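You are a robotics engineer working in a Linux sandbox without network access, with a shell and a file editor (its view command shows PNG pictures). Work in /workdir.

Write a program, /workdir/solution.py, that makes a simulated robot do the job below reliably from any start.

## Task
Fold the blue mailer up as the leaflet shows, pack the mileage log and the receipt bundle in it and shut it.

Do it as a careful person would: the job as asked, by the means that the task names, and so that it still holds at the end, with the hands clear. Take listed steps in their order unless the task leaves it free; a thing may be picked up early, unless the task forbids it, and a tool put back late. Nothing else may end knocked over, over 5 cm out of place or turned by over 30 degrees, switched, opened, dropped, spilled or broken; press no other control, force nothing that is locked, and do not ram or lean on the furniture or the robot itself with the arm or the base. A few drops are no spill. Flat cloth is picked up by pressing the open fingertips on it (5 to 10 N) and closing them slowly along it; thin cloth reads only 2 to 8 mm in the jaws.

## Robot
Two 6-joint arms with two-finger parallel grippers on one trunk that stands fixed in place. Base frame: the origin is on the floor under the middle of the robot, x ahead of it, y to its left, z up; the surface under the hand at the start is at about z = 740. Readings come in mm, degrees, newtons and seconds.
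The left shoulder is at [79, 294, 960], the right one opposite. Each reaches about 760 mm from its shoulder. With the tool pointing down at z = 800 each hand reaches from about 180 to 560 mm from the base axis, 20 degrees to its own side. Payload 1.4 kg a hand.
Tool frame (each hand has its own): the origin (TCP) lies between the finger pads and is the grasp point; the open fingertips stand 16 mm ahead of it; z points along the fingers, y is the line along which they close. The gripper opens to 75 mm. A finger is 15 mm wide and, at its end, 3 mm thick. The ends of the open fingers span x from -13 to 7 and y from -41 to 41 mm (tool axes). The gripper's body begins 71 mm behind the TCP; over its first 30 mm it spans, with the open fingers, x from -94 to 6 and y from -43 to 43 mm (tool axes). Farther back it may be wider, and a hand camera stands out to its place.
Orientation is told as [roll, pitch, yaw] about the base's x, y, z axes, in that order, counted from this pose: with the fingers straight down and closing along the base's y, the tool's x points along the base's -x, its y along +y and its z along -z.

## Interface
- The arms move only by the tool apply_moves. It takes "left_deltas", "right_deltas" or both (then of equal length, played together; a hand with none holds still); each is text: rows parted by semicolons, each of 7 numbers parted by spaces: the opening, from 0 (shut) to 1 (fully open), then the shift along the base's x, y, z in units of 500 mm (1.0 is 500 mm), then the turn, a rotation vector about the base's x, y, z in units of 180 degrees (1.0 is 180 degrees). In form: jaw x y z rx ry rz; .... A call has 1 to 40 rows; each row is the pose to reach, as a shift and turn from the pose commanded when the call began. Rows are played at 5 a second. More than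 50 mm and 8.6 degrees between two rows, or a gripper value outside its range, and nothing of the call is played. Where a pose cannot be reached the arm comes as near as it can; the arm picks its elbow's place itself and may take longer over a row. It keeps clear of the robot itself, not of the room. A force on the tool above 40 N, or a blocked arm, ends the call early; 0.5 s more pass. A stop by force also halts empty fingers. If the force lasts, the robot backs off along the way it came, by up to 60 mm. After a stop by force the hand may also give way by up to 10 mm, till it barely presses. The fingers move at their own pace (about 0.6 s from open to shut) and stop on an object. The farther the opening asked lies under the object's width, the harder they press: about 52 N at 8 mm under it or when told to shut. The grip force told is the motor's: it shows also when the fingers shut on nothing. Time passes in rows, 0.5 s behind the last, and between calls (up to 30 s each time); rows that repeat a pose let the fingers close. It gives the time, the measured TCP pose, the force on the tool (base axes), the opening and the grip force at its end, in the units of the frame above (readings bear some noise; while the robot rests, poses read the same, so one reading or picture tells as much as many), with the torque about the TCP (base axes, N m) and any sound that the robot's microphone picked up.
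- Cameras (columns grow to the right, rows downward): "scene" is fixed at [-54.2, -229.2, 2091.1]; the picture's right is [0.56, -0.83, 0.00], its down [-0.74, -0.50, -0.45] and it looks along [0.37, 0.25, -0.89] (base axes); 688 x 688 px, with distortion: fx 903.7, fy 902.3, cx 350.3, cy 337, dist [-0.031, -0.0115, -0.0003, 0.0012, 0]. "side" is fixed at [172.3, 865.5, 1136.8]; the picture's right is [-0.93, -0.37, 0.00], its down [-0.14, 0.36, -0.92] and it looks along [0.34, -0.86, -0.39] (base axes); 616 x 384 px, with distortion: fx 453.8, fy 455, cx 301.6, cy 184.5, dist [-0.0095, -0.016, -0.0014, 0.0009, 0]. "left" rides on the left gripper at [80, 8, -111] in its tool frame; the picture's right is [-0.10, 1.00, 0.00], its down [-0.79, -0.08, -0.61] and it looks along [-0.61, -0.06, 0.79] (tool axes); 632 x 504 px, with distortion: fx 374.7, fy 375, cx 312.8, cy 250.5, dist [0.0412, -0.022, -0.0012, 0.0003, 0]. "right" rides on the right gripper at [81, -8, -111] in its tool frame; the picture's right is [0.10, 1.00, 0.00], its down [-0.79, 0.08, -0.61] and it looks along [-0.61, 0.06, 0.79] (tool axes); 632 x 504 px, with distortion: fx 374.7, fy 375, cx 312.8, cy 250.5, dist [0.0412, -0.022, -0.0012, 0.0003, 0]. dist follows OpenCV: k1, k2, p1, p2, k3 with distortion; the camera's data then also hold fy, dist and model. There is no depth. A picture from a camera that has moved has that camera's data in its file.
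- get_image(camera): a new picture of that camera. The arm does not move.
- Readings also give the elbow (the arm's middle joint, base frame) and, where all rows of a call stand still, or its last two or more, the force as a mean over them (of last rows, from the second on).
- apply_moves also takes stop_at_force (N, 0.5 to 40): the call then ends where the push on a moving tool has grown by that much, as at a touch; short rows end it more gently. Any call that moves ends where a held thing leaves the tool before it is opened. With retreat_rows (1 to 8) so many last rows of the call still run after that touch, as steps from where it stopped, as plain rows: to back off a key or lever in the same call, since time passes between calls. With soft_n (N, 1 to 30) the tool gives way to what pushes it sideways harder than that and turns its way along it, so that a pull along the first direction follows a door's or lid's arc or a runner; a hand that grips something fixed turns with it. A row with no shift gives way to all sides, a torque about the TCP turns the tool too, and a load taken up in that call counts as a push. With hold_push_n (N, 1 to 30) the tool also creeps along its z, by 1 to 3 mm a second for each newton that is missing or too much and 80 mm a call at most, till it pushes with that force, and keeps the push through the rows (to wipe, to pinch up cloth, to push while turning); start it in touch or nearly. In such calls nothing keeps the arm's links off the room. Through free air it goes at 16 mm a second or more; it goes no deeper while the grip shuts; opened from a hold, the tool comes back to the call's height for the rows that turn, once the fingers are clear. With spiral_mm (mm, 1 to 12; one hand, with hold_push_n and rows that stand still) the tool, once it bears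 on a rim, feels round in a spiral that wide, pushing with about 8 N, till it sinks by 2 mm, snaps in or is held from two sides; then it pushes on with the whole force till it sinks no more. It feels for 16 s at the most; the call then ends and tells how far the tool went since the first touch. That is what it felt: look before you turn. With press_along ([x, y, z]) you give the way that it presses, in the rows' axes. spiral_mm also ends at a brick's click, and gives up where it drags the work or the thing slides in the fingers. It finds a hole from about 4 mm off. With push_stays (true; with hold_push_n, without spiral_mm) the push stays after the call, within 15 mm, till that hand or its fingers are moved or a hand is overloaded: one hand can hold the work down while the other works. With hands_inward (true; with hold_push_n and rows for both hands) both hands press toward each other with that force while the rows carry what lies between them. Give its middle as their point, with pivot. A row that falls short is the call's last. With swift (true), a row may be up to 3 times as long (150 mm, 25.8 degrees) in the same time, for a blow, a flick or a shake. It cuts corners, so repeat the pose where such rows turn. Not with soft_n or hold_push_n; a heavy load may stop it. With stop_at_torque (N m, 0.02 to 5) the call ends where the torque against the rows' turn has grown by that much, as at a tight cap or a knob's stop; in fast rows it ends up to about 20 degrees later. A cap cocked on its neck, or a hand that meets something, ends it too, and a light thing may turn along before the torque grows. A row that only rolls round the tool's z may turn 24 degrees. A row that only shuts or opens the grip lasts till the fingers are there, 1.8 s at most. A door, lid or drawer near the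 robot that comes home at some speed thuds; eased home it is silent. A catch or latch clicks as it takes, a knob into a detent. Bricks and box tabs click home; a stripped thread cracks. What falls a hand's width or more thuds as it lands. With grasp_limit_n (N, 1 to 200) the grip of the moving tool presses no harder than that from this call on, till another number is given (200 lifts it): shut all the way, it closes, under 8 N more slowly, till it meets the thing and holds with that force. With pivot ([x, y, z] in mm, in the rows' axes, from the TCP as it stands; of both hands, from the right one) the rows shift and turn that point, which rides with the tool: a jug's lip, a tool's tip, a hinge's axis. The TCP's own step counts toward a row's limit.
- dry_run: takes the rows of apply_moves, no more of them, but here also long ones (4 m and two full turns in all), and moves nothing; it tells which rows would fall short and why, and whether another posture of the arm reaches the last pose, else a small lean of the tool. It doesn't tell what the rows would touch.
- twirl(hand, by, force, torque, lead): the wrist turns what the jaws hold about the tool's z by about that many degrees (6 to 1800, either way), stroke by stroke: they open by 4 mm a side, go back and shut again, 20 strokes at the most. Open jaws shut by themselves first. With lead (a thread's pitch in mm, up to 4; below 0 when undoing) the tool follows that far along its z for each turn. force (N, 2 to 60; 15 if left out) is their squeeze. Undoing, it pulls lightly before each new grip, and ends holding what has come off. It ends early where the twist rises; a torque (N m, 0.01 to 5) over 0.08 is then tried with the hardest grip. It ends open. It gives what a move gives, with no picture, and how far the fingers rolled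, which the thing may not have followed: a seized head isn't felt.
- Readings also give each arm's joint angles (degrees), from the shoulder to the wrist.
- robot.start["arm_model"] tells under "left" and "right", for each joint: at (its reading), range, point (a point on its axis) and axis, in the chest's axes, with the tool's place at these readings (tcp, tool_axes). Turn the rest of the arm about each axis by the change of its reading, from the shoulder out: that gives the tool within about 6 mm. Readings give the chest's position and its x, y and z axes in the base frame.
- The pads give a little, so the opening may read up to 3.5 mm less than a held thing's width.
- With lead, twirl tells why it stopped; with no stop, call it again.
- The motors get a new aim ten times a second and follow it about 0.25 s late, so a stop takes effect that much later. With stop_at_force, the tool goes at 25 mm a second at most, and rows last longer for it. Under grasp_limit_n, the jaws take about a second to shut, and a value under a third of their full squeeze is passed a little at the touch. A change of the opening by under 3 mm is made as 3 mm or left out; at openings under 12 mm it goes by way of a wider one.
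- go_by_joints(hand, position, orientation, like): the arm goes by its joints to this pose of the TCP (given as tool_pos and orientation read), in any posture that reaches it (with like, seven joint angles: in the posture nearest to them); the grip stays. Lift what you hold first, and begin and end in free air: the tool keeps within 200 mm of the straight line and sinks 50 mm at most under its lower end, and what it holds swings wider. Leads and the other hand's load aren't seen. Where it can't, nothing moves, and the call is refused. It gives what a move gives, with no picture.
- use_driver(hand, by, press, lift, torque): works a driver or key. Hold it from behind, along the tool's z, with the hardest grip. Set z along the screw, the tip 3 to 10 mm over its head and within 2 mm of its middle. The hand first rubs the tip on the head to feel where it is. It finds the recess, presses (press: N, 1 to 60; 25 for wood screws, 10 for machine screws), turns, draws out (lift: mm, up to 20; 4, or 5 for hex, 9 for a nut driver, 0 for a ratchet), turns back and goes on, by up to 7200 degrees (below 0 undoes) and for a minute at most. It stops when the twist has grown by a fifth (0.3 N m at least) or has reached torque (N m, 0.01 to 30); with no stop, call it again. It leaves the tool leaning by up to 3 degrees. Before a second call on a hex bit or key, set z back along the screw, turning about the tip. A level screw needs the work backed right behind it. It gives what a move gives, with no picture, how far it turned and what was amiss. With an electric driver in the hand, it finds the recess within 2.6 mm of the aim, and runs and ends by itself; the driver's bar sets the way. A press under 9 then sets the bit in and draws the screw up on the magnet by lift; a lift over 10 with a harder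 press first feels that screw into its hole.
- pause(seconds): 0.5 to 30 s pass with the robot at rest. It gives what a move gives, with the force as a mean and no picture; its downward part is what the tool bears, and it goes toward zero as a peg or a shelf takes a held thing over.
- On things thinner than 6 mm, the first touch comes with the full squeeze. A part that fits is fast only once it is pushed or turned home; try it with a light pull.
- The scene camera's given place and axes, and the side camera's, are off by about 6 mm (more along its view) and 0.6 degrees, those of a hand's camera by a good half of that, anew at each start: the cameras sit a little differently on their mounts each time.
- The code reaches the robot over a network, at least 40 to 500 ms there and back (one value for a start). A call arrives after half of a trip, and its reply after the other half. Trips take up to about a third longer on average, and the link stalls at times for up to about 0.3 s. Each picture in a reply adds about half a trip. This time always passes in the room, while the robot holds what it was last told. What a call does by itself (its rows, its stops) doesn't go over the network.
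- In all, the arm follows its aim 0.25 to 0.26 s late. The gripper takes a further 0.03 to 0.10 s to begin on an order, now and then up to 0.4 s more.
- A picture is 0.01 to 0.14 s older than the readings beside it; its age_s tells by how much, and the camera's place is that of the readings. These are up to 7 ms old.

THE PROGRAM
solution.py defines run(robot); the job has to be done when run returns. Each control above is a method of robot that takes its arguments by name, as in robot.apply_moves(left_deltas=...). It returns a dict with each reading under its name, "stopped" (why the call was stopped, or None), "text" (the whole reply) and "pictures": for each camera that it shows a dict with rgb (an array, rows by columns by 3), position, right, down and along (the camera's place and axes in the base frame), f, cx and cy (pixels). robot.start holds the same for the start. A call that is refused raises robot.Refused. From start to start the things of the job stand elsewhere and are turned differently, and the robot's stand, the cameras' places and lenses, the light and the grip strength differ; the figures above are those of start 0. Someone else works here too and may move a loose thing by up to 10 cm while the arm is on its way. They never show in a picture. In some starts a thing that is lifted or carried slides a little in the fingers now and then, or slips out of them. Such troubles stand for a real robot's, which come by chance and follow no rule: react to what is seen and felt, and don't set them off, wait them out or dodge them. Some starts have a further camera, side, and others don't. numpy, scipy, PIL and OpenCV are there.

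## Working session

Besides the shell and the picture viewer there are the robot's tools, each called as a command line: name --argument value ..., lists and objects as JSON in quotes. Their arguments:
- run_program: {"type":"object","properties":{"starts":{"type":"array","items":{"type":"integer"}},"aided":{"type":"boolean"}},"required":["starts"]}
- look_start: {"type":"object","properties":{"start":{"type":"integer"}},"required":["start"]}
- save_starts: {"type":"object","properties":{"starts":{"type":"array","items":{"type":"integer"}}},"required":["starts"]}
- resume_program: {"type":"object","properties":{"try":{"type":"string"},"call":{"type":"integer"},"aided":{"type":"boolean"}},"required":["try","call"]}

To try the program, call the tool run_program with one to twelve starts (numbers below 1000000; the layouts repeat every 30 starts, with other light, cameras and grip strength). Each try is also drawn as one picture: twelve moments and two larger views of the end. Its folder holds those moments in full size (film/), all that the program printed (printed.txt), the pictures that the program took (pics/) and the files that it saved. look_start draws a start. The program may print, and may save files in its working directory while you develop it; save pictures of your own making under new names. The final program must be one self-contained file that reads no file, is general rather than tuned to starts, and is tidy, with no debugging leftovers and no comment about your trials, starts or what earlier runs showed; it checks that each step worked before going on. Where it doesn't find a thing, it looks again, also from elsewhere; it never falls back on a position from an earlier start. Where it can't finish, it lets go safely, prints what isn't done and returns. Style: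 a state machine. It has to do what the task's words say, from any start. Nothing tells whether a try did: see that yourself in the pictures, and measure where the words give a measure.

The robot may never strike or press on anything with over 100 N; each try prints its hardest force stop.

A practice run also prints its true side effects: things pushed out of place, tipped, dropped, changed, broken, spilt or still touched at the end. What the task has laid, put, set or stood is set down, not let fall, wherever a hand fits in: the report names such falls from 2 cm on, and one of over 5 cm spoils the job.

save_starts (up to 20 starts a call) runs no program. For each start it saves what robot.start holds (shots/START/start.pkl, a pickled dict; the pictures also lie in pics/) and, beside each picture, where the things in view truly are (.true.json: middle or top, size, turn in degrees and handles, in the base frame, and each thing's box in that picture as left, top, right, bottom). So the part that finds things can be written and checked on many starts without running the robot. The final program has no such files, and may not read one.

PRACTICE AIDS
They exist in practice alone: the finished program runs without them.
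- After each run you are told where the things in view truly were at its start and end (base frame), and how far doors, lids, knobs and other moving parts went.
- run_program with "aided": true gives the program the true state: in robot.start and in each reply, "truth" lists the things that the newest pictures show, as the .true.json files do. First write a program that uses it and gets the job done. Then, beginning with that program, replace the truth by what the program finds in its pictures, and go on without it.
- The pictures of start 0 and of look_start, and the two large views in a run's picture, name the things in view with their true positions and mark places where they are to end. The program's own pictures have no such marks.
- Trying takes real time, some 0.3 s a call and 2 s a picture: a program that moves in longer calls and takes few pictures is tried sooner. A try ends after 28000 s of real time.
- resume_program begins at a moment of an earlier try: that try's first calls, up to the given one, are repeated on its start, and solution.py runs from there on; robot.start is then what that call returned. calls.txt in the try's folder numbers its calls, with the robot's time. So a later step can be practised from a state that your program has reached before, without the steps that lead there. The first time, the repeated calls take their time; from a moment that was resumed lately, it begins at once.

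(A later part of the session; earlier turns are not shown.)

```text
truly, at the end (base frame, mm): blue mailer middle [412.0, 132.0, 741.0], turned -81.0 degrees; mileage log middle [414.0, 141.0, 751.0], turned 97.0 degrees; blue mailer inside top [416.0, 132.0, 743.0], turned -81.0 degrees; receipt bundle middle [416.0, 128.0, 767.0], turned 97.0 degrees; records tray middle [341.0, -276.0, 745.0], turned 54.0 degrees; blue mailer left wall top middle [399.0, 211.0, 796.0], turned to 91.8 degrees (shut 90.0, open 0.0); blue mailer left front ear middle [373.0, 207.0, 768.0], turned to 89.4 degrees (shut 90.0, open 0.0); blue mailer left outer wall middle [399.0, 214.0, 769.0], turned to 89.5 degrees (shut 90.0, open 0.0); blue mailer left inner wall middle [400.0, 207.0, 770.0], turned to 87.5 degrees (shut 90.0, open 0.0); blue mailer left lid wing middle [402.0, 202.0, 775.0], turned to 94.3 degrees (shut 90.0, open 0.0); blue mailer left back ear middle [425.0, 215.0, 767.0], turned to 89.4 degrees (shut 90.0, open 0.0); blue mailer lid middle [412.0, 132.0, 794.0], turned to 91.5 degrees (shut 90.0, open 0.0); blue mailer front wall middle [365.0, 124.0, 769.0], turned to 89.1 degrees (shut 90.0, open 0.0); blue mailer tuck flap middle [368.0, 125.0, 768.0], turned to 88.0 degrees (shut 90.0, open 0.0); blue mailer back wall middle [457.0, 139.0, 769.0], turned to 91.4 degrees (shut 90.0, open 0.0); blue mailer right wall top middle [424.0, 53.0, 796.0], turned to 94.7 degrees (shut 90.0, open 0.0)
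truly, parts that move: blue mailer back wall turns from 90 (shut) to 0 (open) degrees: -0 at the start, -0.4 to 156.2 on the way, 91.4 at the end; blue mailer lid turns from 90 (shut) to 0 (open) degrees: -0 at the start, -5.5 to 91.5 on the way, 91.5 at the end; blue mailer left back ear turns from 90 (shut) to 0 (open) degrees: 0 at the start, -62.7 to 157.4 on the way, 89.4 at the end; blue mailer right back ear turns from 90 (shut) to 0 (open) degrees: 0 at the start, -62.7 to 157.4 on the way, 89.4 at the end; blue mailer left lid wing turns from 90 (shut) to 0 (open) degrees: 0 at the start, -1.2 to 161.1 on the way, 94.3 at the end; blue mailer right lid wing turns from 90 (shut) to 0 (open) degrees: 0 at the start, 0 to 168.4 on the way, 90.5 at the end; blue mailer left outer wall turns from 90 (shut) to 0 (open) degrees: -0 at the start, -2.5 to 90.5 on the way, 89.5 at the end; blue mailer right outer wall turns from 90 (shut) to 0 (open) degrees: -0 at the start, -0.9 to 90.4 on the way, 89.5 at the end
Trouble in trying to shut the lid: the check fails
Trouble in trying to shut the lid: the check fails
Trouble in trying to shut the lid: the check fails
Trouble in trying to shut the lid: the check fails
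The mailer is folded, packed and shut.

start 225: the program ran to its end; ended at 859 s after 365 calls; force stops 0; side effects: none; picture: runs/168_start225/film.png
truly, at the start (base frame, mm): blue mailer middle [291.0, 132.0, 741.0], turned -111.0 degrees; mileage log middle [395.0, -170.0, 752.0], turned -111.0 degrees; blue mailer inside top [295.0, 131.0, 743.0], turned -111.0 degrees; receipt bundle middle [305.0, -128.0, 752.0], turned -120.0 degrees; blue mailer back wall middle [361.0, 106.0, 741.0], turned to -0.0 degrees (shut 90.0, open 0.0); blue mailer front wall middle [222.0, 158.0, 741.0], turned to 0.0 degrees (shut 90.0, open 0.0); blue mailer left outer wall middle [331.0, 236.0, 741.0], turned to -0.0 degrees (shut 90.0, open 0.0); blue mailer left back ear middle [395.0, 200.0, 741.0], turned to 0.0 degrees (shut 90.0, open 0.0); blue mailer left front ear middle [259.0, 251.0, 741.0], turned to -0.0 degrees (shut 90.0, open 0.0); blue mailer right outer wall middle [252.0, 28.0, 741.0], turned to -0.0 degrees (shut 90.0, open 0.0); blue mailer left wall top middle [342.0, 265.0, 741.0], turned to -0.0 degrees (shut 90.0, open 0.0); blue mailer right back ear middle [324.0, 13.0, 741.0], turned to 0.0 degrees (shut 90.0, open 0.0); blue mailer right front ear middle [188.0, 64.0, 741.0], turned to -0.0 degrees (shut 90.0, open 0.0); blue mailer lid middle [428.0, 80.0, 741.0], turned to -0.0 degrees (shut 90.0, open 0.0); blue mailer right wall top middle [241.0, 0.0, 741.0], turned to -0.0 degrees (shut 90.0, open 0.0); blue mailer left inner wall middle [352.0, 293.0, 741.0], turned to -0.0 degrees (shut 90.0, open 0.0)
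truly, at the end (base frame, mm): blue mailer middle [380.0, 139.0, 741.0], turned -77.0 degrees; mileage log middle [389.0, 136.0, 751.0], turned -78.0 degrees; blue mailer inside top [383.0, 140.0, 743.0], turned -77.0 degrees; receipt bundle middle [389.0, 138.0, 767.0], turned -78.0 degrees; blue mailer left wall top middle [362.0, 217.0, 796.0], turned to 94.7 degrees (shut 90.0, open 0.0); blue mailer left outer wall middle [361.0, 221.0, 769.0], turned to 89.5 degrees (shut 90.0, open 0.0); blue mailer left front ear middle [336.0, 211.0, 768.0], turned to 89.4 degrees (shut 90.0, open 0.0); blue mailer left inner wall middle [363.0, 214.0, 769.0], turned to 84.5 degrees (shut 90.0, open 0.0); blue mailer left lid wing middle [365.0, 208.0, 775.0], turned to 96.1 degrees (shut 90.0, open 0.0); blue mailer left back ear middle [387.0, 223.0, 767.0], turned to 89.4 degrees (shut 90.0, open 0.0); blue mailer lid middle [380.0, 139.0, 795.0], turned to 90.9 degrees (shut 90.0, open 0.0); records tray middle [350.0, -149.0, 745.0], turned -115.0 degrees; blue mailer tuck flap middle [337.0, 129.0, 769.0], turned to 88.7 degrees (shut 90.0, open 0.0); blue mailer front wall middle [334.0, 129.0, 769.0], turned to 89.1 degrees (shut 90.0, open 0.0); blue mailer back wall middle [424.0, 149.0, 769.0], turned to 91.3 degrees (shut 90.0, open 0.0); blue mailer right lid wing middle [396.0, 71.0, 775.0], turned to 95.6 degrees (shut 90.0, open 0.0)
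truly, parts that move: blue mailer back wall turns from 90 (shut) to 0 (open) degrees: -0 at the start, -0.2 to 154.2 on the way, 91.3 at the end; blue mailer front wall turns from 90 (shut) to 0 (open) degrees: 0 at the start, 0 to 103 on the way, 89.1 at the end; blue mailer left outer wall turns from 90 (shut) to 0 (open) degrees: -0 at the start, -3.8 to 90.4 on the way, 89.5 at the end; blue mailer left back ear turns from 90 (shut) to 0 (open) degrees: 0 at the start, -60.1 to 137.4 on the way, 89.4 at the end; blue mailer left front ear turns from 90 (shut) to 0 (open) degrees: -0 at the start, -1.1 to 162.1 on the way, 89.4 at the end; blue mailer right outer wall turns from 90 (shut) to 0 (open) degrees: -0 at the start, -1.2 to 90.4 on the way, 89.5 at the end; blue mailer left wall top turns from 90 (shut) to 0 (open) degrees: -0 at the start, -1.3 to 98.5 on the way, 94.7 at the end; blue mailer right back ear turns from 90 (shut) to 0 (open) degrees: 0 at the start, -60.1 to 154.4 on the way, 89.4 at the end
The mailer is folded, packed and shut.

start 226: the program ran to its end; ended at 767 s after 363 calls; force stops 0; side effects: none; picture: runs/168_start226/film.png
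truly, at the start (base frame, mm): blue mailer middle [379.0, -19.0, 741.0], turned -63.0 degrees; mileage log middle [396.0, -375.0, 752.0], turned 102.0 degrees; blue mailer inside top [382.0, -17.0, 743.0], turned -63.0 degrees; receipt bundle middle [495.0, -360.0, 752.0], turned 93.0 degrees; blue mailer left front ear middle [269.0, 37.0, 741.0], turned to -0.0 degrees (shut 90.0, open 0.0); blue mailer front wall middle [313.0, -53.0, 741.0], turned to 0.0 degrees (shut 90.0, open 0.0); blue mailer left outer wall middle [328.0, 80.0, 741.0], turned to -0.0 degrees (shut 90.0, open 0.0); records tray middle [446.0, -367.0, 745.0], turned 98.0 degrees; blue mailer left wall top middle [314.0, 107.0, 741.0], turned to -0.0 degrees (shut 90.0, open 0.0); blue mailer left inner wall middle [301.0, 134.0, 741.0], turned to -0.0 degrees (shut 90.0, open 0.0); blue mailer right front ear middle [360.0, -141.0, 741.0], turned to -0.0 degrees (shut 90.0, open 0.0); blue mailer left back ear middle [398.0, 103.0, 741.0], turned to 0.0 degrees (shut 90.0, open 0.0); blue mailer back wall middle [445.0, 14.0, 741.0], turned to -0.0 degrees (shut 90.0, open 0.0); blue mailer right outer wall middle [429.0, -118.0, 741.0], turned to -0.0 degrees (shut 90.0, open 0.0); blue mailer right wall top middle [443.0, -146.0, 741.0], turned to -0.0 degrees (shut 90.0, open 0.0); blue mailer right back ear middle [489.0, -75.0, 741.0], turned to 0.0 degrees (shut 90.0, open 0.0)
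truly, at the end (base frame, mm): blue mailer middle [396.0, 132.0, 741.0], turned -80.0 degrees; mileage log middle [406.0, 132.0, 751.0], turned -81.0 degrees; blue mailer inside top [400.0, 133.0, 743.0], turned -80.0 degrees; receipt bundle middle [397.0, 133.0, 767.0], turned -78.0 degrees; records tray middle [446.0, -367.0, 745.0], turned 98.0 degrees; blue mailer left wall top middle [382.0, 211.0, 796.0], turned to 94.5 degrees (shut 90.0, open 0.0); blue mailer left front ear middle [355.0, 206.0, 768.0], turned to 89.4 degrees (shut 90.0, open 0.0); blue mailer left outer wall middle [381.0, 214.0, 769.0], turned to 89.5 degrees (shut 90.0, open 0.0); blue mailer left inner wall middle [382.0, 207.0, 769.0], turned to 84.7 degrees (shut 90.0, open 0.0); blue mailer left lid wing middle [385.0, 202.0, 775.0], turned to 94.1 degrees (shut 90.0, open 0.0); blue mailer left back ear middle [407.0, 215.0, 767.0], turned to 89.4 degrees (shut 90.0, open 0.0); blue mailer lid middle [396.0, 132.0, 794.0], turned to 91.5 degrees (shut 90.0, open 0.0); blue mailer front wall middle [350.0, 124.0, 769.0], turned to 89.1 degrees (shut 90.0, open 0.0); blue mailer tuck flap middle [353.0, 124.0, 768.0], turned to 88.0 degrees (shut 90.0, open 0.0); blue mailer back wall middle [441.0, 140.0, 769.0], turned to 91.4 degrees (shut 90.0, open 0.0); blue mailer right wall top middle [410.0, 53.0, 796.0], turned to 94.4 degrees (shut 90.0, open 0.0)
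truly, parts that move: blue mailer left front ear turns from 90 (shut) to 0 (open) degrees: -0 at the start, -0 to 160 on the way, 89.4 at the end; blue mailer front wall turns from 90 (shut) to 0 (open) degrees: 0 at the start, 0 to 101.5 on the way, 89.1 at the end; blue mailer left outer wall turns from 90 (shut) to 0 (open) degrees: -0 at the start, -2.4 to 90.5 on the way, 89.5 at the end; blue mailer left wall top turns from 90 (shut) to 0 (open) degrees: -0 at the start, -2 to 99.3 on the way, 94.5 at the end; blue mailer left inner wall turns from 90 (shut) to 0 (open) degrees: -0 at the start, -0.1 to 111.3 on the way, 84.7 at the end; blue mailer right front ear turns from 90 (shut) to 0 (open) degrees: -0 at the start, -0 to 160.6 on the way, 89.4 at the end; blue mailer left back ear turns from 90 (shut) to 0 (open) degrees: 0 at the start, -47.1 to 154.2 on the way, 89.4 at the end; blue mailer back wall turns from 90 (shut) to 0 (open) degrees: -0 at the start, -0.4 to 151.4 on the way, 91.4 at the end
The mailer is folded, packed and shut.

start 227: the program ran to its end; ended at 796 s after 365 calls; force stops 0; side effects: none; picture: runs/168_start227/film.png
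truly, at the start (base frame, mm): blue mailer middle [277.0, 133.0, 741.0], turned -118.0 degrees; mileage log middle [271.0, -155.0, 752.0], turned 58.0 degrees; blue mailer inside top [280.0, 131.0, 743.0], turned -118.0 degrees; receipt bundle middle [351.0, -214.0, 752.0], turned 49.0 degrees; blue mailer back wall middle [342.0, 98.0, 741.0], turned to -0.0 degrees (shut 90.0, open 0.0); blue mailer left back ear middle [388.0, 187.0, 741.0], turned to 0.0 degrees (shut 90.0, open 0.0); blue mailer left outer wall middle [329.0, 231.0, 741.0], turned to -0.0 degrees (shut 90.0, open 0.0); blue mailer front wall middle [212.0, 168.0, 741.0], turned to 0.0 degrees (shut 90.0, open 0.0); blue mailer lid middle [405.0, 63.0, 741.0], turned to -0.0 degrees (shut 90.0, open 0.0); blue mailer right back ear middle [293.0, 11.0, 741.0], turned to 0.0 degrees (shut 90.0, open 0.0); blue mailer right outer wall middle [224.0, 35.0, 741.0], turned to -0.0 degrees (shut 90.0, open 0.0); blue mailer left wall top middle [344.0, 258.0, 741.0], turned to -0.0 degrees (shut 90.0, open 0.0); blue mailer left front ear middle [260.0, 255.0, 741.0], turned to -0.0 degrees (shut 90.0, open 0.0); blue mailer left lid wing middle [449.0, 144.0, 741.0], turned to 0.0 degrees (shut 90.0, open 0.0); records tray middle [311.0, -185.0, 745.0], turned 54.0 degrees; blue mailer right lid wing middle [362.0, -17.0, 741.0], turned to 0.0 degrees (shut 90.0, open 0.0)
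truly, at the end (base frame, mm): blue mailer middle [394.0, 131.0, 741.0], turned -80.0 degrees; mileage log middle [399.0, 128.0, 751.0], turned 99.0 degrees; blue mailer inside top [397.0, 132.0, 743.0], turned -80.0 degrees; receipt bundle middle [406.0, 126.0, 767.0], turned 102.0 degrees; blue mailer left wall top middle [380.0, 210.0, 796.0], turned to 94.6 degrees (shut 90.0, open 0.0); blue mailer left front ear middle [353.0, 205.0, 768.0], turned to 89.4 degrees (shut 90.0, open 0.0); blue mailer left outer wall middle [379.0, 213.0, 769.0], turned to 89.5 degrees (shut 90.0, open 0.0); blue mailer left inner wall middle [381.0, 206.0, 769.0], turned to 84.6 degrees (shut 90.0, open 0.0); blue mailer left lid wing middle [383.0, 202.0, 775.0], turned to 91.6 degrees (shut 90.0, open 0.0); blue mailer left back ear middle [406.0, 214.0, 767.0], turned to 89.4 degrees (shut 90.0, open 0.0); records tray middle [311.0, -185.0, 745.0], turned 54.0 degrees; blue mailer lid middle [394.0, 131.0, 794.0], turned to 91.5 degrees (shut 90.0, open 0.0); blue mailer front wall middle [347.0, 123.0, 769.0], turned to 89.1 degrees (shut 90.0, open 0.0); blue mailer tuck flap middle [350.0, 124.0, 768.0], turned to 88.0 degrees (shut 90.0, open 0.0); blue mailer back wall middle [439.0, 139.0, 769.0], turned to 91.4 degrees (shut 90.0, open 0.0); mailer leaflet middle [634.0, 282.0, 873.0], turned -96.0 degrees
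truly, parts that move: blue mailer back wall turns from 90 (shut) to 0 (open) degrees: -0 at the start, -0.4 to 153.3 on the way, 91.4 at the end; blue mailer left back ear turns from 90 (shut) to 0 (open) degrees: 0 at the start, -58 to 163.3 on the way, 89.4 at the end; blue mailer left outer wall turns from 90 (shut) to 0 (open) degrees: -0 at the start, -2.6 to 90.6 on the way, 89.5 at the end; blue mailer front wall turns from 90 (shut) to 0 (open) degrees: 0 at the start, 0 to 103.8 on the way, 89.1 at the end; blue mailer lid turns from 90 (shut) to 0 (open) degrees: -0 at the start, -4.3 to 91.5 on the way, 91.5 at the end; blue mailer right back ear turns from 90 (shut) to 0 (open) degrees: 0 at the start, -57.9 to 157.8 on the way, 89.4 at the end; blue mailer right outer wall turns from 90 (shut) to 0 (open) degrees: -0 at the start, -0.6 to 90.4 on the way, 89.5 at the end; blue mailer left wall top turns from 90 (shut) to 0 (open) degrees: -0 at the start, -1.6 to 98.8 on the way, 94.6 at the end
Trouble in trying to turn in the right ears: the check fails
The mailer is folded, packed and shut.

start 228: the program ran to its end; ended at 895 s after 359 calls; force stops 1, the hardest at 40 N; side effects: none; picture: runs/168_start228/film.png
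truly, at the start (base frame, mm): blue mailer middle [243.0, 121.0, 741.0], turned -85.0 degrees; mileage log middle [384.0, -210.0, 752.0], turned 105.0 degrees; blue mailer inside top [247.0, 121.0, 743.0], turned -85.0 degrees; receipt bundle middle [483.0, -191.0, 752.0], turned 96.0 degrees; blue mailer right outer wall middle [253.0, 10.0, 741.0], turned to -0.0 degrees (shut 90.0, open 0.0); blue mailer back wall middle [317.0, 128.0, 741.0], turned to -0.0 degrees (shut 90.0, open 0.0); blue mailer right back ear middle [324.0, 28.0, 741.0], turned to 0.0 degrees (shut 90.0, open 0.0); blue mailer front wall middle [170.0, 114.0, 741.0], turned to 0.0 degrees (shut 90.0, open 0.0); blue mailer right wall top middle [256.0, -21.0, 741.0], turned to -0.0 degrees (shut 90.0, open 0.0); blue mailer right front ear middle [180.0, 15.0, 741.0], turned to -0.0 degrees (shut 90.0, open 0.0); blue mailer right inner wall middle [259.0, -50.0, 741.0], turned to -0.0 degrees (shut 90.0, open 0.0); blue mailer lid middle [389.0, 134.0, 741.0], turned to -0.0 degrees (shut 90.0, open 0.0); blue mailer right lid wing middle [397.0, 43.0, 741.0], turned to 0.0 degrees (shut 90.0, open 0.0); blue mailer left outer wall middle [233.0, 231.0, 741.0], turned to -0.0 degrees (shut 90.0, open 0.0); blue mailer left back ear middle [306.0, 227.0, 741.0], turned to 0.0 degrees (shut 90.0, open 0.0); blue mailer left front ear middle [162.0, 213.0, 741.0], turned to -0.0 degrees (shut 90.0, open 0.0)
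truly, at the end (base frame, mm): blue mailer middle [395.0, 136.0, 741.0], turned -80.0 degrees; mileage log middle [401.0, 136.0, 751.0], turned 101.0 degrees; blue mailer inside top [399.0, 136.0, 743.0], turned -80.0 degrees; receipt bundle middle [400.0, 138.0, 767.0], turned -79.0 degrees; blue mailer left wall top middle [381.0, 215.0, 796.0], turned to 94.2 degrees (shut 90.0, open 0.0); blue mailer left front ear middle [355.0, 210.0, 768.0], turned to 89.4 degrees (shut 90.0, open 0.0); blue mailer left outer wall middle [381.0, 218.0, 769.0], turned to 89.5 degrees (shut 90.0, open 0.0); blue mailer left inner wall middle [382.0, 211.0, 769.0], turned to 85.0 degrees (shut 90.0, open 0.0); blue mailer left lid wing middle [384.0, 205.0, 775.0], turned to 96.6 degrees (shut 90.0, open 0.0); blue mailer left back ear middle [407.0, 219.0, 767.0], turned to 89.4 degrees (shut 90.0, open 0.0); records tray middle [433.0, -201.0, 745.0], turned 101.0 degrees; blue mailer lid middle [395.0, 136.0, 794.0], turned to 91.5 degrees (shut 90.0, open 0.0); blue mailer front wall middle [348.0, 128.0, 769.0], turned to 89.1 degrees (shut 90.0, open 0.0); blue mailer tuck flap middle [351.0, 129.0, 768.0], turned to 88.0 degrees (shut 90.0, open 0.0); blue mailer back wall middle [440.0, 143.0, 769.0], turned to 91.4 degrees (shut 90.0, open 0.0); blue mailer right wall top middle [408.0, 57.0, 796.0], turned to 94.3 degrees (shut 90.0, open 0.0)
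truly, parts that move: blue mailer right outer wall turns from 90 (shut) to 0 (open) degrees: -0 at the start, -2 to 90.2 on the way, 89.5 at the end; blue mailer back wall turns from 90 (shut) to 0 (open) degrees: -0 at the start, -0.3 to 154.5 on the way, 91.4 at the end; blue mailer right back ear turns from 90 (shut) to 0 (open) degrees: 0 at the start, -56.8 to 154.6 on the way, 89.4 at the end; blue mailer front wall turns from 90 (shut) to 0 (open) degrees: 0 at the start, 0 to 100.3 on the way, 89.1 at the end; blue mailer right wall top turns from 90 (shut) to 0 (open) degrees: -0 at the start, -0 to 99 on the way, 94.3 at the end; blue mailer right front ear turns from 90 (shut) to 0 (open) degrees: -0 at the start, -0 to 155.2 on the way, 89.4 at the end; blue mailer right inner wall turns from 90 (shut) to 0 (open) degrees: -0 at the start, -0.1 to 110.3 on the way, 84.9 at the end; blue mailer lid turns from 90 (shut) to 0 (open) degrees: -0 at the start, -2.6 to 91.5 on the way, 91.5 at the end
The mailer is folded, packed and shut.

start 229: the program ran to its end; ended at 833 s after 359 calls; force stops 0; side effects: none; picture: runs/168_start229/film.png
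truly, at the start (base frame, mm): blue mailer middle [253.0, 153.0, 741.0], turned -91.0 degrees; mileage log middle [266.0, -293.0, 752.0], turned 123.0 degrees; blue mailer inside top [257.0, 153.0, 743.0], turned -91.0 degrees; receipt bundle middle [353.0, -244.0, 752.0], turned 114.0 degrees; blue mailer back wall middle [328.0, 152.0, 741.0], turned to -0.0 degrees (shut 90.0, open 0.0); blue mailer right back ear middle [324.0, 52.0, 741.0], turned to 0.0 degrees (shut 90.0, open 0.0); blue mailer lid middle [400.0, 151.0, 741.0], turned to -0.0 degrees (shut 90.0, open 0.0); blue mailer right lid wing middle [398.0, 59.0, 741.0], turned to 0.0 degrees (shut 90.0, open 0.0); blue mailer right outer wall middle [251.0, 42.0, 741.0], turned to -0.0 degrees (shut 90.0, open 0.0); blue mailer left back ear middle [328.0, 252.0, 741.0], turned to 0.0 degrees (shut 90.0, open 0.0); blue mailer right wall top middle [251.0, 11.0, 741.0], turned to -0.0 degrees (shut 90.0, open 0.0); blue mailer left lid wing middle [401.0, 242.0, 741.0], turned to 0.0 degrees (shut 90.0, open 0.0); blue mailer front wall middle [180.0, 155.0, 741.0], turned to 0.0 degrees (shut 90.0, open 0.0); blue mailer left outer wall middle [255.0, 264.0, 741.0], turned to -0.0 degrees (shut 90.0, open 0.0); blue mailer tuck flap middle [468.0, 149.0, 741.0], turned to -0.0 degrees (shut 90.0, open 0.0); blue mailer right front ear middle [179.0, 55.0, 741.0], turned to -0.0 degrees (shut 90.0, open 0.0)
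truly, at the end (base frame, mm): blue mailer middle [418.0, 126.0, 741.0], turned -81.0 degrees; mileage log middle [426.0, 122.0, 751.0], turned -83.0 degrees; blue mailer inside top [421.0, 127.0, 743.0], turned -81.0 degrees; receipt bundle middle [419.0, 126.0, 767.0], turned 96.0 degrees; records tray middle [310.0, -269.0, 745.0], turned 119.0 degrees; blue mailer left wall top middle [406.0, 205.0, 796.0], turned to 94.7 degrees (shut 90.0, open 0.0); blue mailer left front ear middle [379.0, 201.0, 768.0], turned to 89.4 degrees (shut 90.0, open 0.0); blue mailer left outer wall middle [405.0, 209.0, 769.0], turned to 89.5 degrees (shut 90.0, open 0.0); blue mailer left inner wall middle [406.0, 202.0, 769.0], turned to 84.5 degrees (shut 90.0, open 0.0); blue mailer left lid wing middle [408.0, 196.0, 775.0], turned to 95.2 degrees (shut 90.0, open 0.0); blue mailer left back ear middle [431.0, 209.0, 767.0], turned to 89.4 degrees (shut 90.0, open 0.0); blue mailer lid middle [418.0, 126.0, 795.0], turned to 90.9 degrees (shut 90.0, open 0.0); blue mailer front wall middle [371.0, 119.0, 769.0], turned to 89.1 degrees (shut 90.0, open 0.0); blue mailer tuck flap middle [374.0, 119.0, 769.0], turned to 88.7 degrees (shut 90.0, open 0.0); blue mailer back wall middle [463.0, 133.0, 769.0], turned to 91.3 degrees (shut 90.0, open 0.0); blue mailer right lid wing middle [429.0, 56.0, 775.0], turned to 92.8 degrees (shut 90.0, open 0.0)
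truly, parts that move: blue mailer back wall turns from 90 (shut) to 0 (open) degrees: -0 at the start, -0.3 to 151.8 on the way, 91.3 at the end; blue mailer right back ear turns from 90 (shut) to 0 (open) degrees: 0 at the start, -48.3 to 152.7 on the way, 89.4 at the end; blue mailer lid turns from 90 (shut) to 0 (open) degrees: -0 at the start, -2.9 to 91.5 on the way, 90.9 at the end; blue mailer right lid wing turns from 90 (shut) to 0 (open) degrees: 0 at the start, 0 to 156.8 on the way, 92.8 at the end; blue mailer right outer wall turns from 90 (shut) to 0 (open) degrees: -0 at the start, -0.9 to 90.4 on the way, 89.5 at the end; blue mailer left back ear turns from 90 (shut) to 0 (open) degrees: 0 at the start, -48.3 to 149.5 on the way, 89.4 at the end; blue mailer right wall top turns from 90 (shut) to 0 (open) degrees: -0 at the start, -0 to 99.3 on the way, 94.7 at the end; blue mailer left lid wing turns from 90 (shut) to 0 (open) degrees: 0 at the start, -0.1 to 161.4 on the way, 95.2 at the end
The mailer is folded, packed and shut.

start 230: the program ran to its end; ended at 900 s after 362 calls; force stops 0; side effects: none; picture: runs/168_start230/film.png
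truly, at the start (base frame, mm): blue mailer middle [389.0, 226.0, 741.0], turned -56.0 degrees; mileage log middle [447.0, -178.0, 752.0], turned 111.0 degrees; blue mailer inside top [392.0, 228.0, 743.0], turned -56.0 degrees; receipt bundle middle [543.0, -149.0, 752.0], turned 102.0 degrees; blue mailer front wall middle [328.0, 184.0, 741.0], turned to 0.0 degrees (shut 90.0, open 0.0); blue mailer left front ear middle [273.0, 267.0, 741.0], turned to -0.0 degrees (shut 90.0, open 0.0); blue mailer left outer wall middle [326.0, 317.0, 741.0], turned to -0.0 degrees (shut 90.0, open 0.0); blue mailer left wall top middle [309.0, 343.0, 741.0], turned to -0.0 degrees (shut 90.0, open 0.0); blue mailer back wall middle [450.0, 268.0, 741.0], turned to -0.0 degrees (shut 90.0, open 0.0); blue mailer right front ear middle [385.0, 102.0, 741.0], turned to -0.0 degrees (shut 90.0, open 0.0); blue mailer left back ear middle [392.0, 349.0, 741.0], turned to 0.0 degrees (shut 90.0, open 0.0); blue mailer right outer wall middle [451.0, 134.0, 741.0], turned to -0.0 degrees (shut 90.0, open 0.0); blue mailer left inner wall middle [292.0, 368.0, 741.0], turned to -0.0 degrees (shut 90.0, open 0.0); blue mailer right wall top middle [469.0, 109.0, 741.0], turned to -0.0 degrees (shut 90.0, open 0.0); blue mailer right back ear middle [505.0, 184.0, 741.0], turned to 0.0 degrees (shut 90.0, open 0.0); blue mailer lid middle [510.0, 308.0, 741.0], turned to -0.0 degrees (shut 90.0, open 0.0)
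truly, at the end (base frame, mm): blue mailer middle [418.0, 134.0, 741.0], turned -81.0 degrees; mileage log middle [424.0, 137.0, 751.0], turned 98.0 degrees; blue mailer inside top [422.0, 135.0, 743.0], turned -81.0 degrees; receipt bundle middle [421.0, 137.0, 767.0], turned -82.0 degrees; blue mailer left wall top middle [406.0, 213.0, 796.0], turned to 94.6 degrees (shut 90.0, open 0.0); blue mailer left front ear middle [379.0, 209.0, 768.0], turned to 89.4 degrees (shut 90.0, open 0.0); blue mailer left outer wall middle [405.0, 216.0, 769.0], turned to 89.5 degrees (shut 90.0, open 0.0); blue mailer left inner wall middle [406.0, 209.0, 769.0], turned to 84.7 degrees (shut 90.0, open 0.0); blue mailer left lid wing middle [409.0, 204.0, 775.0], turned to 95.0 degrees (shut 90.0, open 0.0); blue mailer left back ear middle [431.0, 217.0, 767.0], turned to 89.4 degrees (shut 90.0, open 0.0); blue mailer lid middle [419.0, 134.0, 794.0], turned to 91.5 degrees (shut 90.0, open 0.0); blue mailer front wall middle [372.0, 126.0, 769.0], turned to 89.1 degrees (shut 90.0, open 0.0); blue mailer tuck flap middle [375.0, 127.0, 768.0], turned to 88.0 degrees (shut 90.0, open 0.0); blue mailer back wall middle [464.0, 141.0, 769.0], turned to 91.4 degrees (shut 90.0, open 0.0); records tray middle [495.0, -164.0, 745.0], turned 107.0 degrees; blue mailer right wall top middle [431.0, 55.0, 796.0], turned to 94.1 degrees (shut 90.0, open 0.0)
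truly, parts that move: blue mailer front wall turns from 90 (shut) to 0 (open) degrees: 0 at the start, 0 to 101 on the way, 89.1 at the end; blue mailer left front ear turns from 90 (shut) to 0 (open) degrees: -0 at the start, -0 to 155.7 on the way, 89.4 at the end; blue mailer left outer wall turns from 90 (shut) to 0 (open) degrees: -0 at the start, -2.6 to 90.4 on the way, 89.5 at the end; blue mailer left wall top turns from 90 (shut) to 0 (open) degrees: -0 at the start, -1.8 to 99.2 on the way, 94.6 at the end; blue mailer back wall turns from 90 (shut) to 0 (open) degrees: -0 at the start, -0.5 to 152.8 on the way, 91.4 at the end; blue mailer right front ear turns from 90 (shut) to 0 (open) degrees: -0 at the start, -0 to 157.4 on the way, 89.4 at the end; blue mailer left back ear turns from 90 (shut) to 0 (open) degrees: 0 at the start, -52.8 to 149.3 on the way, 89.4 at the end; blue mailer right outer wall turns from 90 (shut) to 0 (open) degrees: -0 at the start, -0.3 to 90.4 on the way, 89.5 at the end
The mailer is folded, packed and shut.
```

```bash
cd /workdir; cmp solution.py dev/core168.py && echo same; wc solution.py; ls runs/168_start228; cat runs/168_start228/printed.txt; grep -n -i -E "stop|force" runs/168_start228/calls.txt | head -30
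```

```text
same
  2163  12482 105933 solution.py
calls.txt
film
film.png
pics
printed.txt
solution.py
The mailer is folded, packed and shut.
```

```bash
cd /workdir; for s in 219 220 221 222 223 224 225 226 227 228 229 230; do echo == $s; cat runs/168_start$s/printed.txt | head -20; done
```

```text
== 219
The mailer is folded, packed and shut.
== 220
The mailer is folded, packed and shut.
== 221
The mailer is folded, packed and shut.
== 222
The mailer is folded, packed and shut.
== 223
The mailer is folded, packed and shut.
== 224
Trouble in trying to shut the lid: the check fails
Trouble in trying to shut the lid: the check fails
Trouble in trying to shut the lid: the check fails
Trouble in trying to shut the lid: the check fails
The mailer is folded, packed and shut.
== 225
The mailer is folded, packed and shut.
== 226
The mailer is folded, packed and shut.
== 227
Trouble in trying to turn in the right ears: the check fails
The mailer is folded, packed and shut.
== 228
The mailer is folded, packed and shut.
== 229
The mailer is folded, packed and shut.
== 230
The mailer is folded, packed and shut.
```

View /workdir/runs/168_start224/film.png

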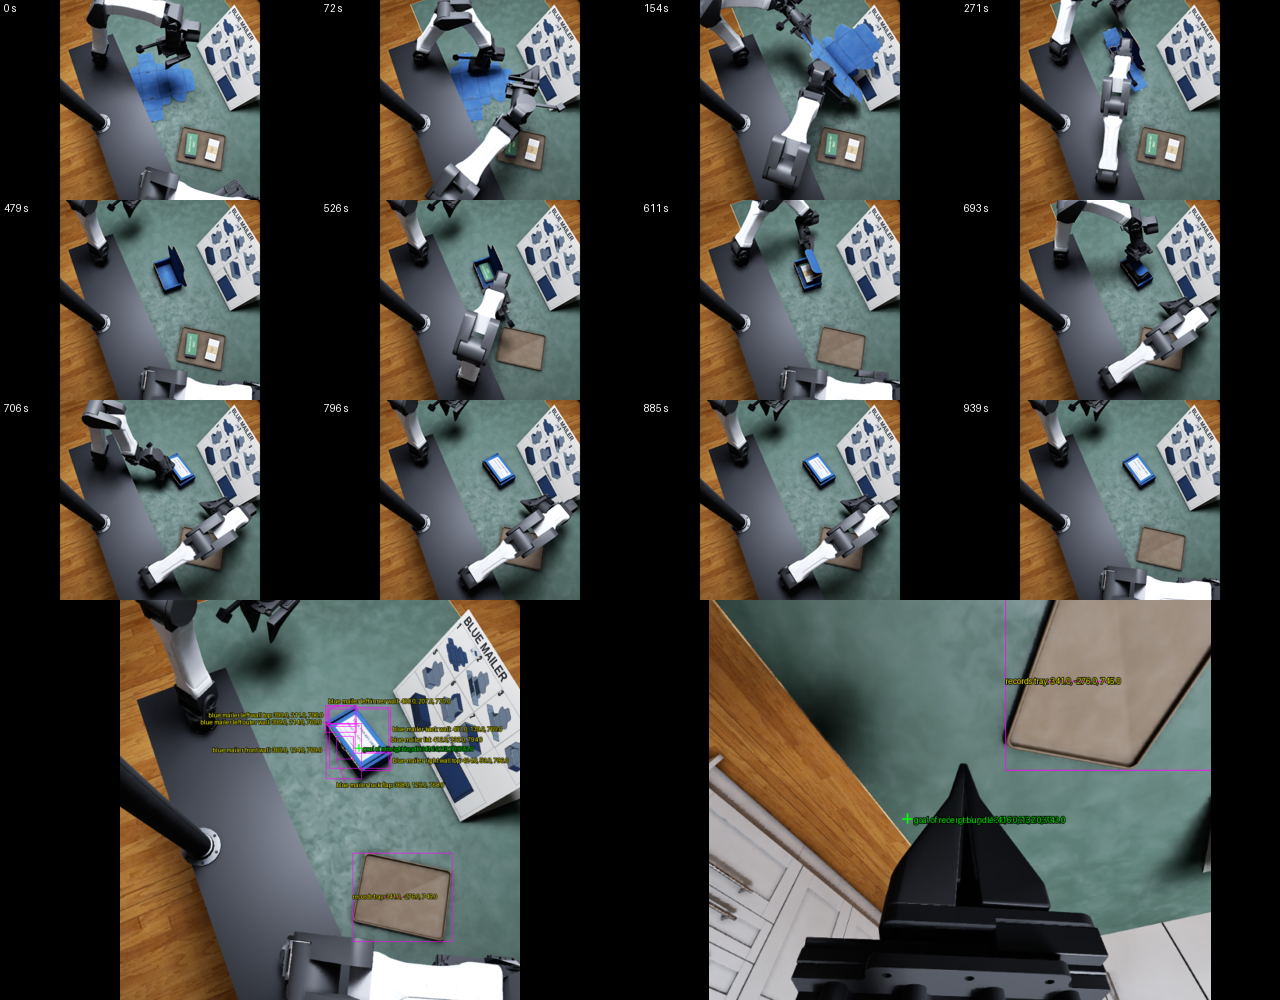

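```bash
cd /workdir; head -c 1500 runs/168_start228/calls.txt; echo; wc runs/168_start228/calls.txt; ls runs/168_start228/film; ls runs/168_start228/pics | wc -l; cut -c1-200 runs/168_start228/calls.txt | awk '{print $3,$4}' | sort | uniq -c | sort -rn | head
```

```text
1 2.7 s apply_moves
2 3.1 s get_image
3 4.8 s apply_moves
4 5.9 s go_by_joints
5 7.1 s apply_moves
6 8.2 s go_by_joints
7 12.2 s apply_moves
8 12.7 s get_image
9 16.2 s apply_moves
10 16.6 s get_image
11 20.9 s apply_moves
12 21.4 s get_image
13 27.8 s apply_moves
14 33.2 s apply_moves
15 33.7 s get_image
16 37.4 s apply_moves
17 37.8 s get_image
18 42.1 s apply_moves
19 42.5 s get_image
20 47.8 s apply_moves
21 48.3 s get_image
22 57.6 s apply_moves
23 58.7 s apply_moves
24 62.3 s apply_moves
25 62.7 s get_image
26 63.5 s get_image
27 66.5 s apply_moves
28 69.4 s apply_moves
29 72.4 s apply_moves
30 75.3 s apply_moves
31 78.3 s apply_moves
32 79.9 s apply_moves
33 81.0 s apply_moves
34 83.0 s apply_moves
35 85.0 s apply_moves
36 88.7 s apply_moves
37 94.1 s apply_moves
38 94.6 s get_image
39 97.6 s apply_moves
40 100.3 s apply_moves
41 102.3 s apply_moves
42 104.3 s apply_moves
43 105.8 s apply_moves
44 109.4 s apply_moves
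45 110.6 s go_by_joints
46 115.1 s apply_moves
47 115.6 s get_image
48 122.0 s apply_moves
49 122.5 s get_image
50 124.7 s apply_moves
51 127.3 s apply_moves
52 129.2 s apply_moves
53 131.3 s apply_moves
54 132.9 s apply_moves
55 134.2 s apply_moves
56 135.8 s apply_moves
57 137.1 s apply_moves
58 139.5 s apply_moves
59 141.3 s apply_moves
60 147.2 s pause
61 148.9 s apply_moves
62 150.9 s apply_moves
63 153.1 s apply_moves
64 159.1 s apply_moves
65 162.8 s apply_moves
66 163.3 s get_image
67 165.1 s apply_moves
68 166.2 s apply_moves
69 166.7 s get_image

 359 1436 8228 runs/168_start228/calls.txt
00_0s.png
01_69s.png
02_116s.png
03_217s.png
04_347s.png
05_559s.png
06_564s.png
07_653s.png
08_749s.png
09_840s.png
10_852s.png
11_895s.png
176
    258 s apply_moves
     84 s get_image
     12 s pause
      5 s go_by_joints
```

View /workdir/runs/168_start228/film.png

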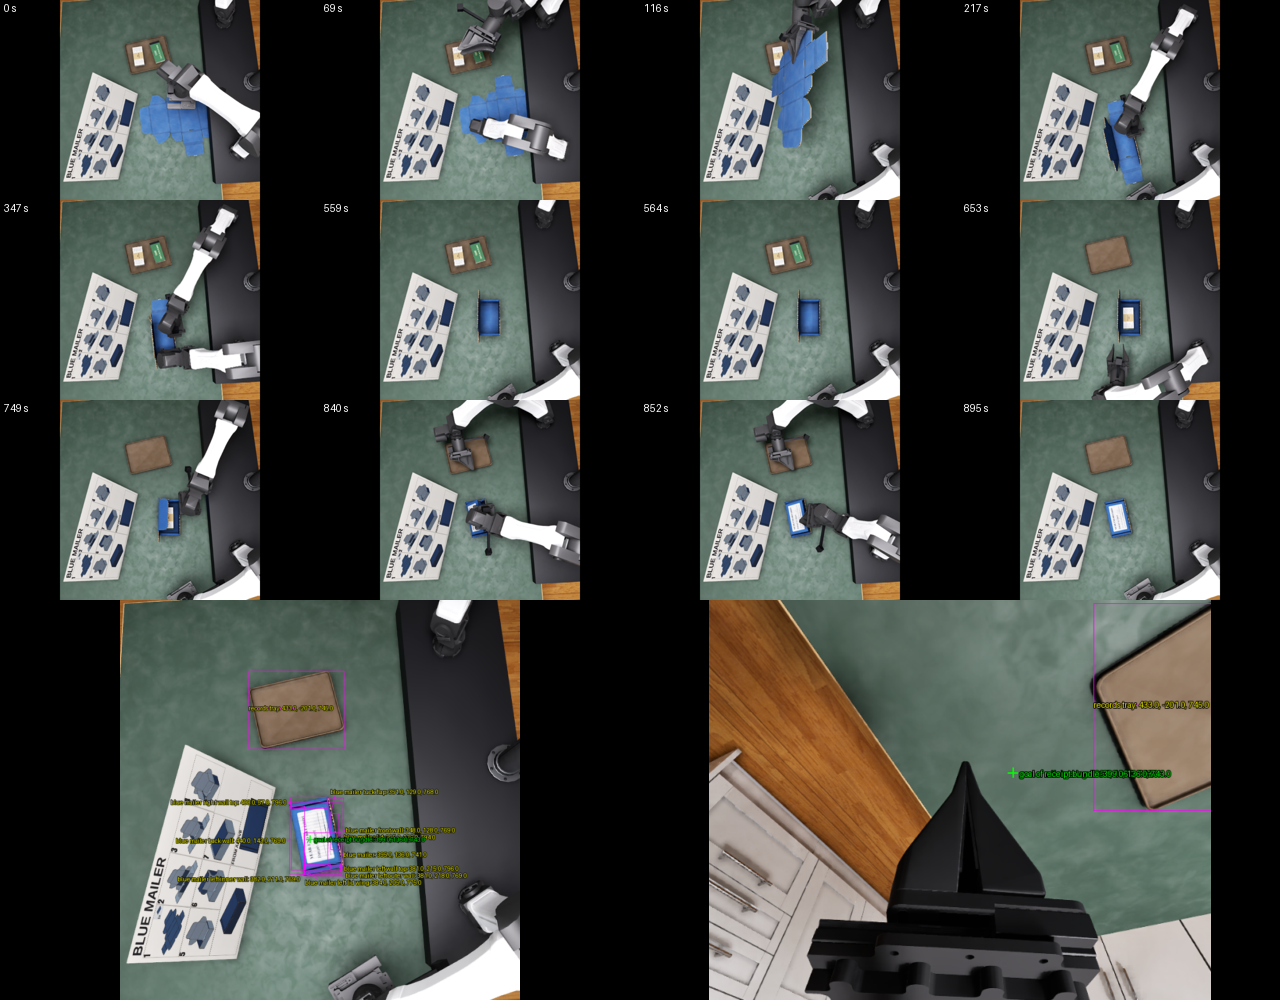

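```bash
cd /workdir; grep -n -E "open\(|pickle|truth|np\.load|imread|imwrite|\.save\(|^import|^from" solution.py; python3 -m py_compile solution.py && echo compiles; sed -n 1,30p solution.py
```

```text
6:import contextlib
7:import copy
8:import functools
9:import itertools
10:import math
11:import re
12:from collections import namedtuple
14:import cv2
15:import numpy as np
16:from numpy.linalg import inv, norm
17:from scipy.spatial import ConvexHull
18:from scipy.spatial.distance import cdist
compiles
"""Folds a roll-end mailer from its flat blank, packs a log and a bundle in it and shuts it.

A model of the card is fitted to the cameras' pictures, along with the errors of the arms (Belief). Rig moves the soft
arms to true poses; Holding, Folding, Packing and Shutting are the skills, and Job is the state machine that runs them.
"""
import contextlib
import copy
import functools
import itertools
import math
import re
from collections import namedtuple

import cv2
import numpy as np
from numpy.linalg import inv, norm
from scipy.spatial import ConvexHull
from scipy.spatial.distance import cdist

TABLE = 740.0
HANDS = ('left', 'right')
OTHER = {'left': 'right', 'right': 'left'}
SIDE = {'left': 1, 'right': -1}
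EX, EY, EZ = np.eye(3)


class Trouble(Exception):
    """A step did not work out."""
```

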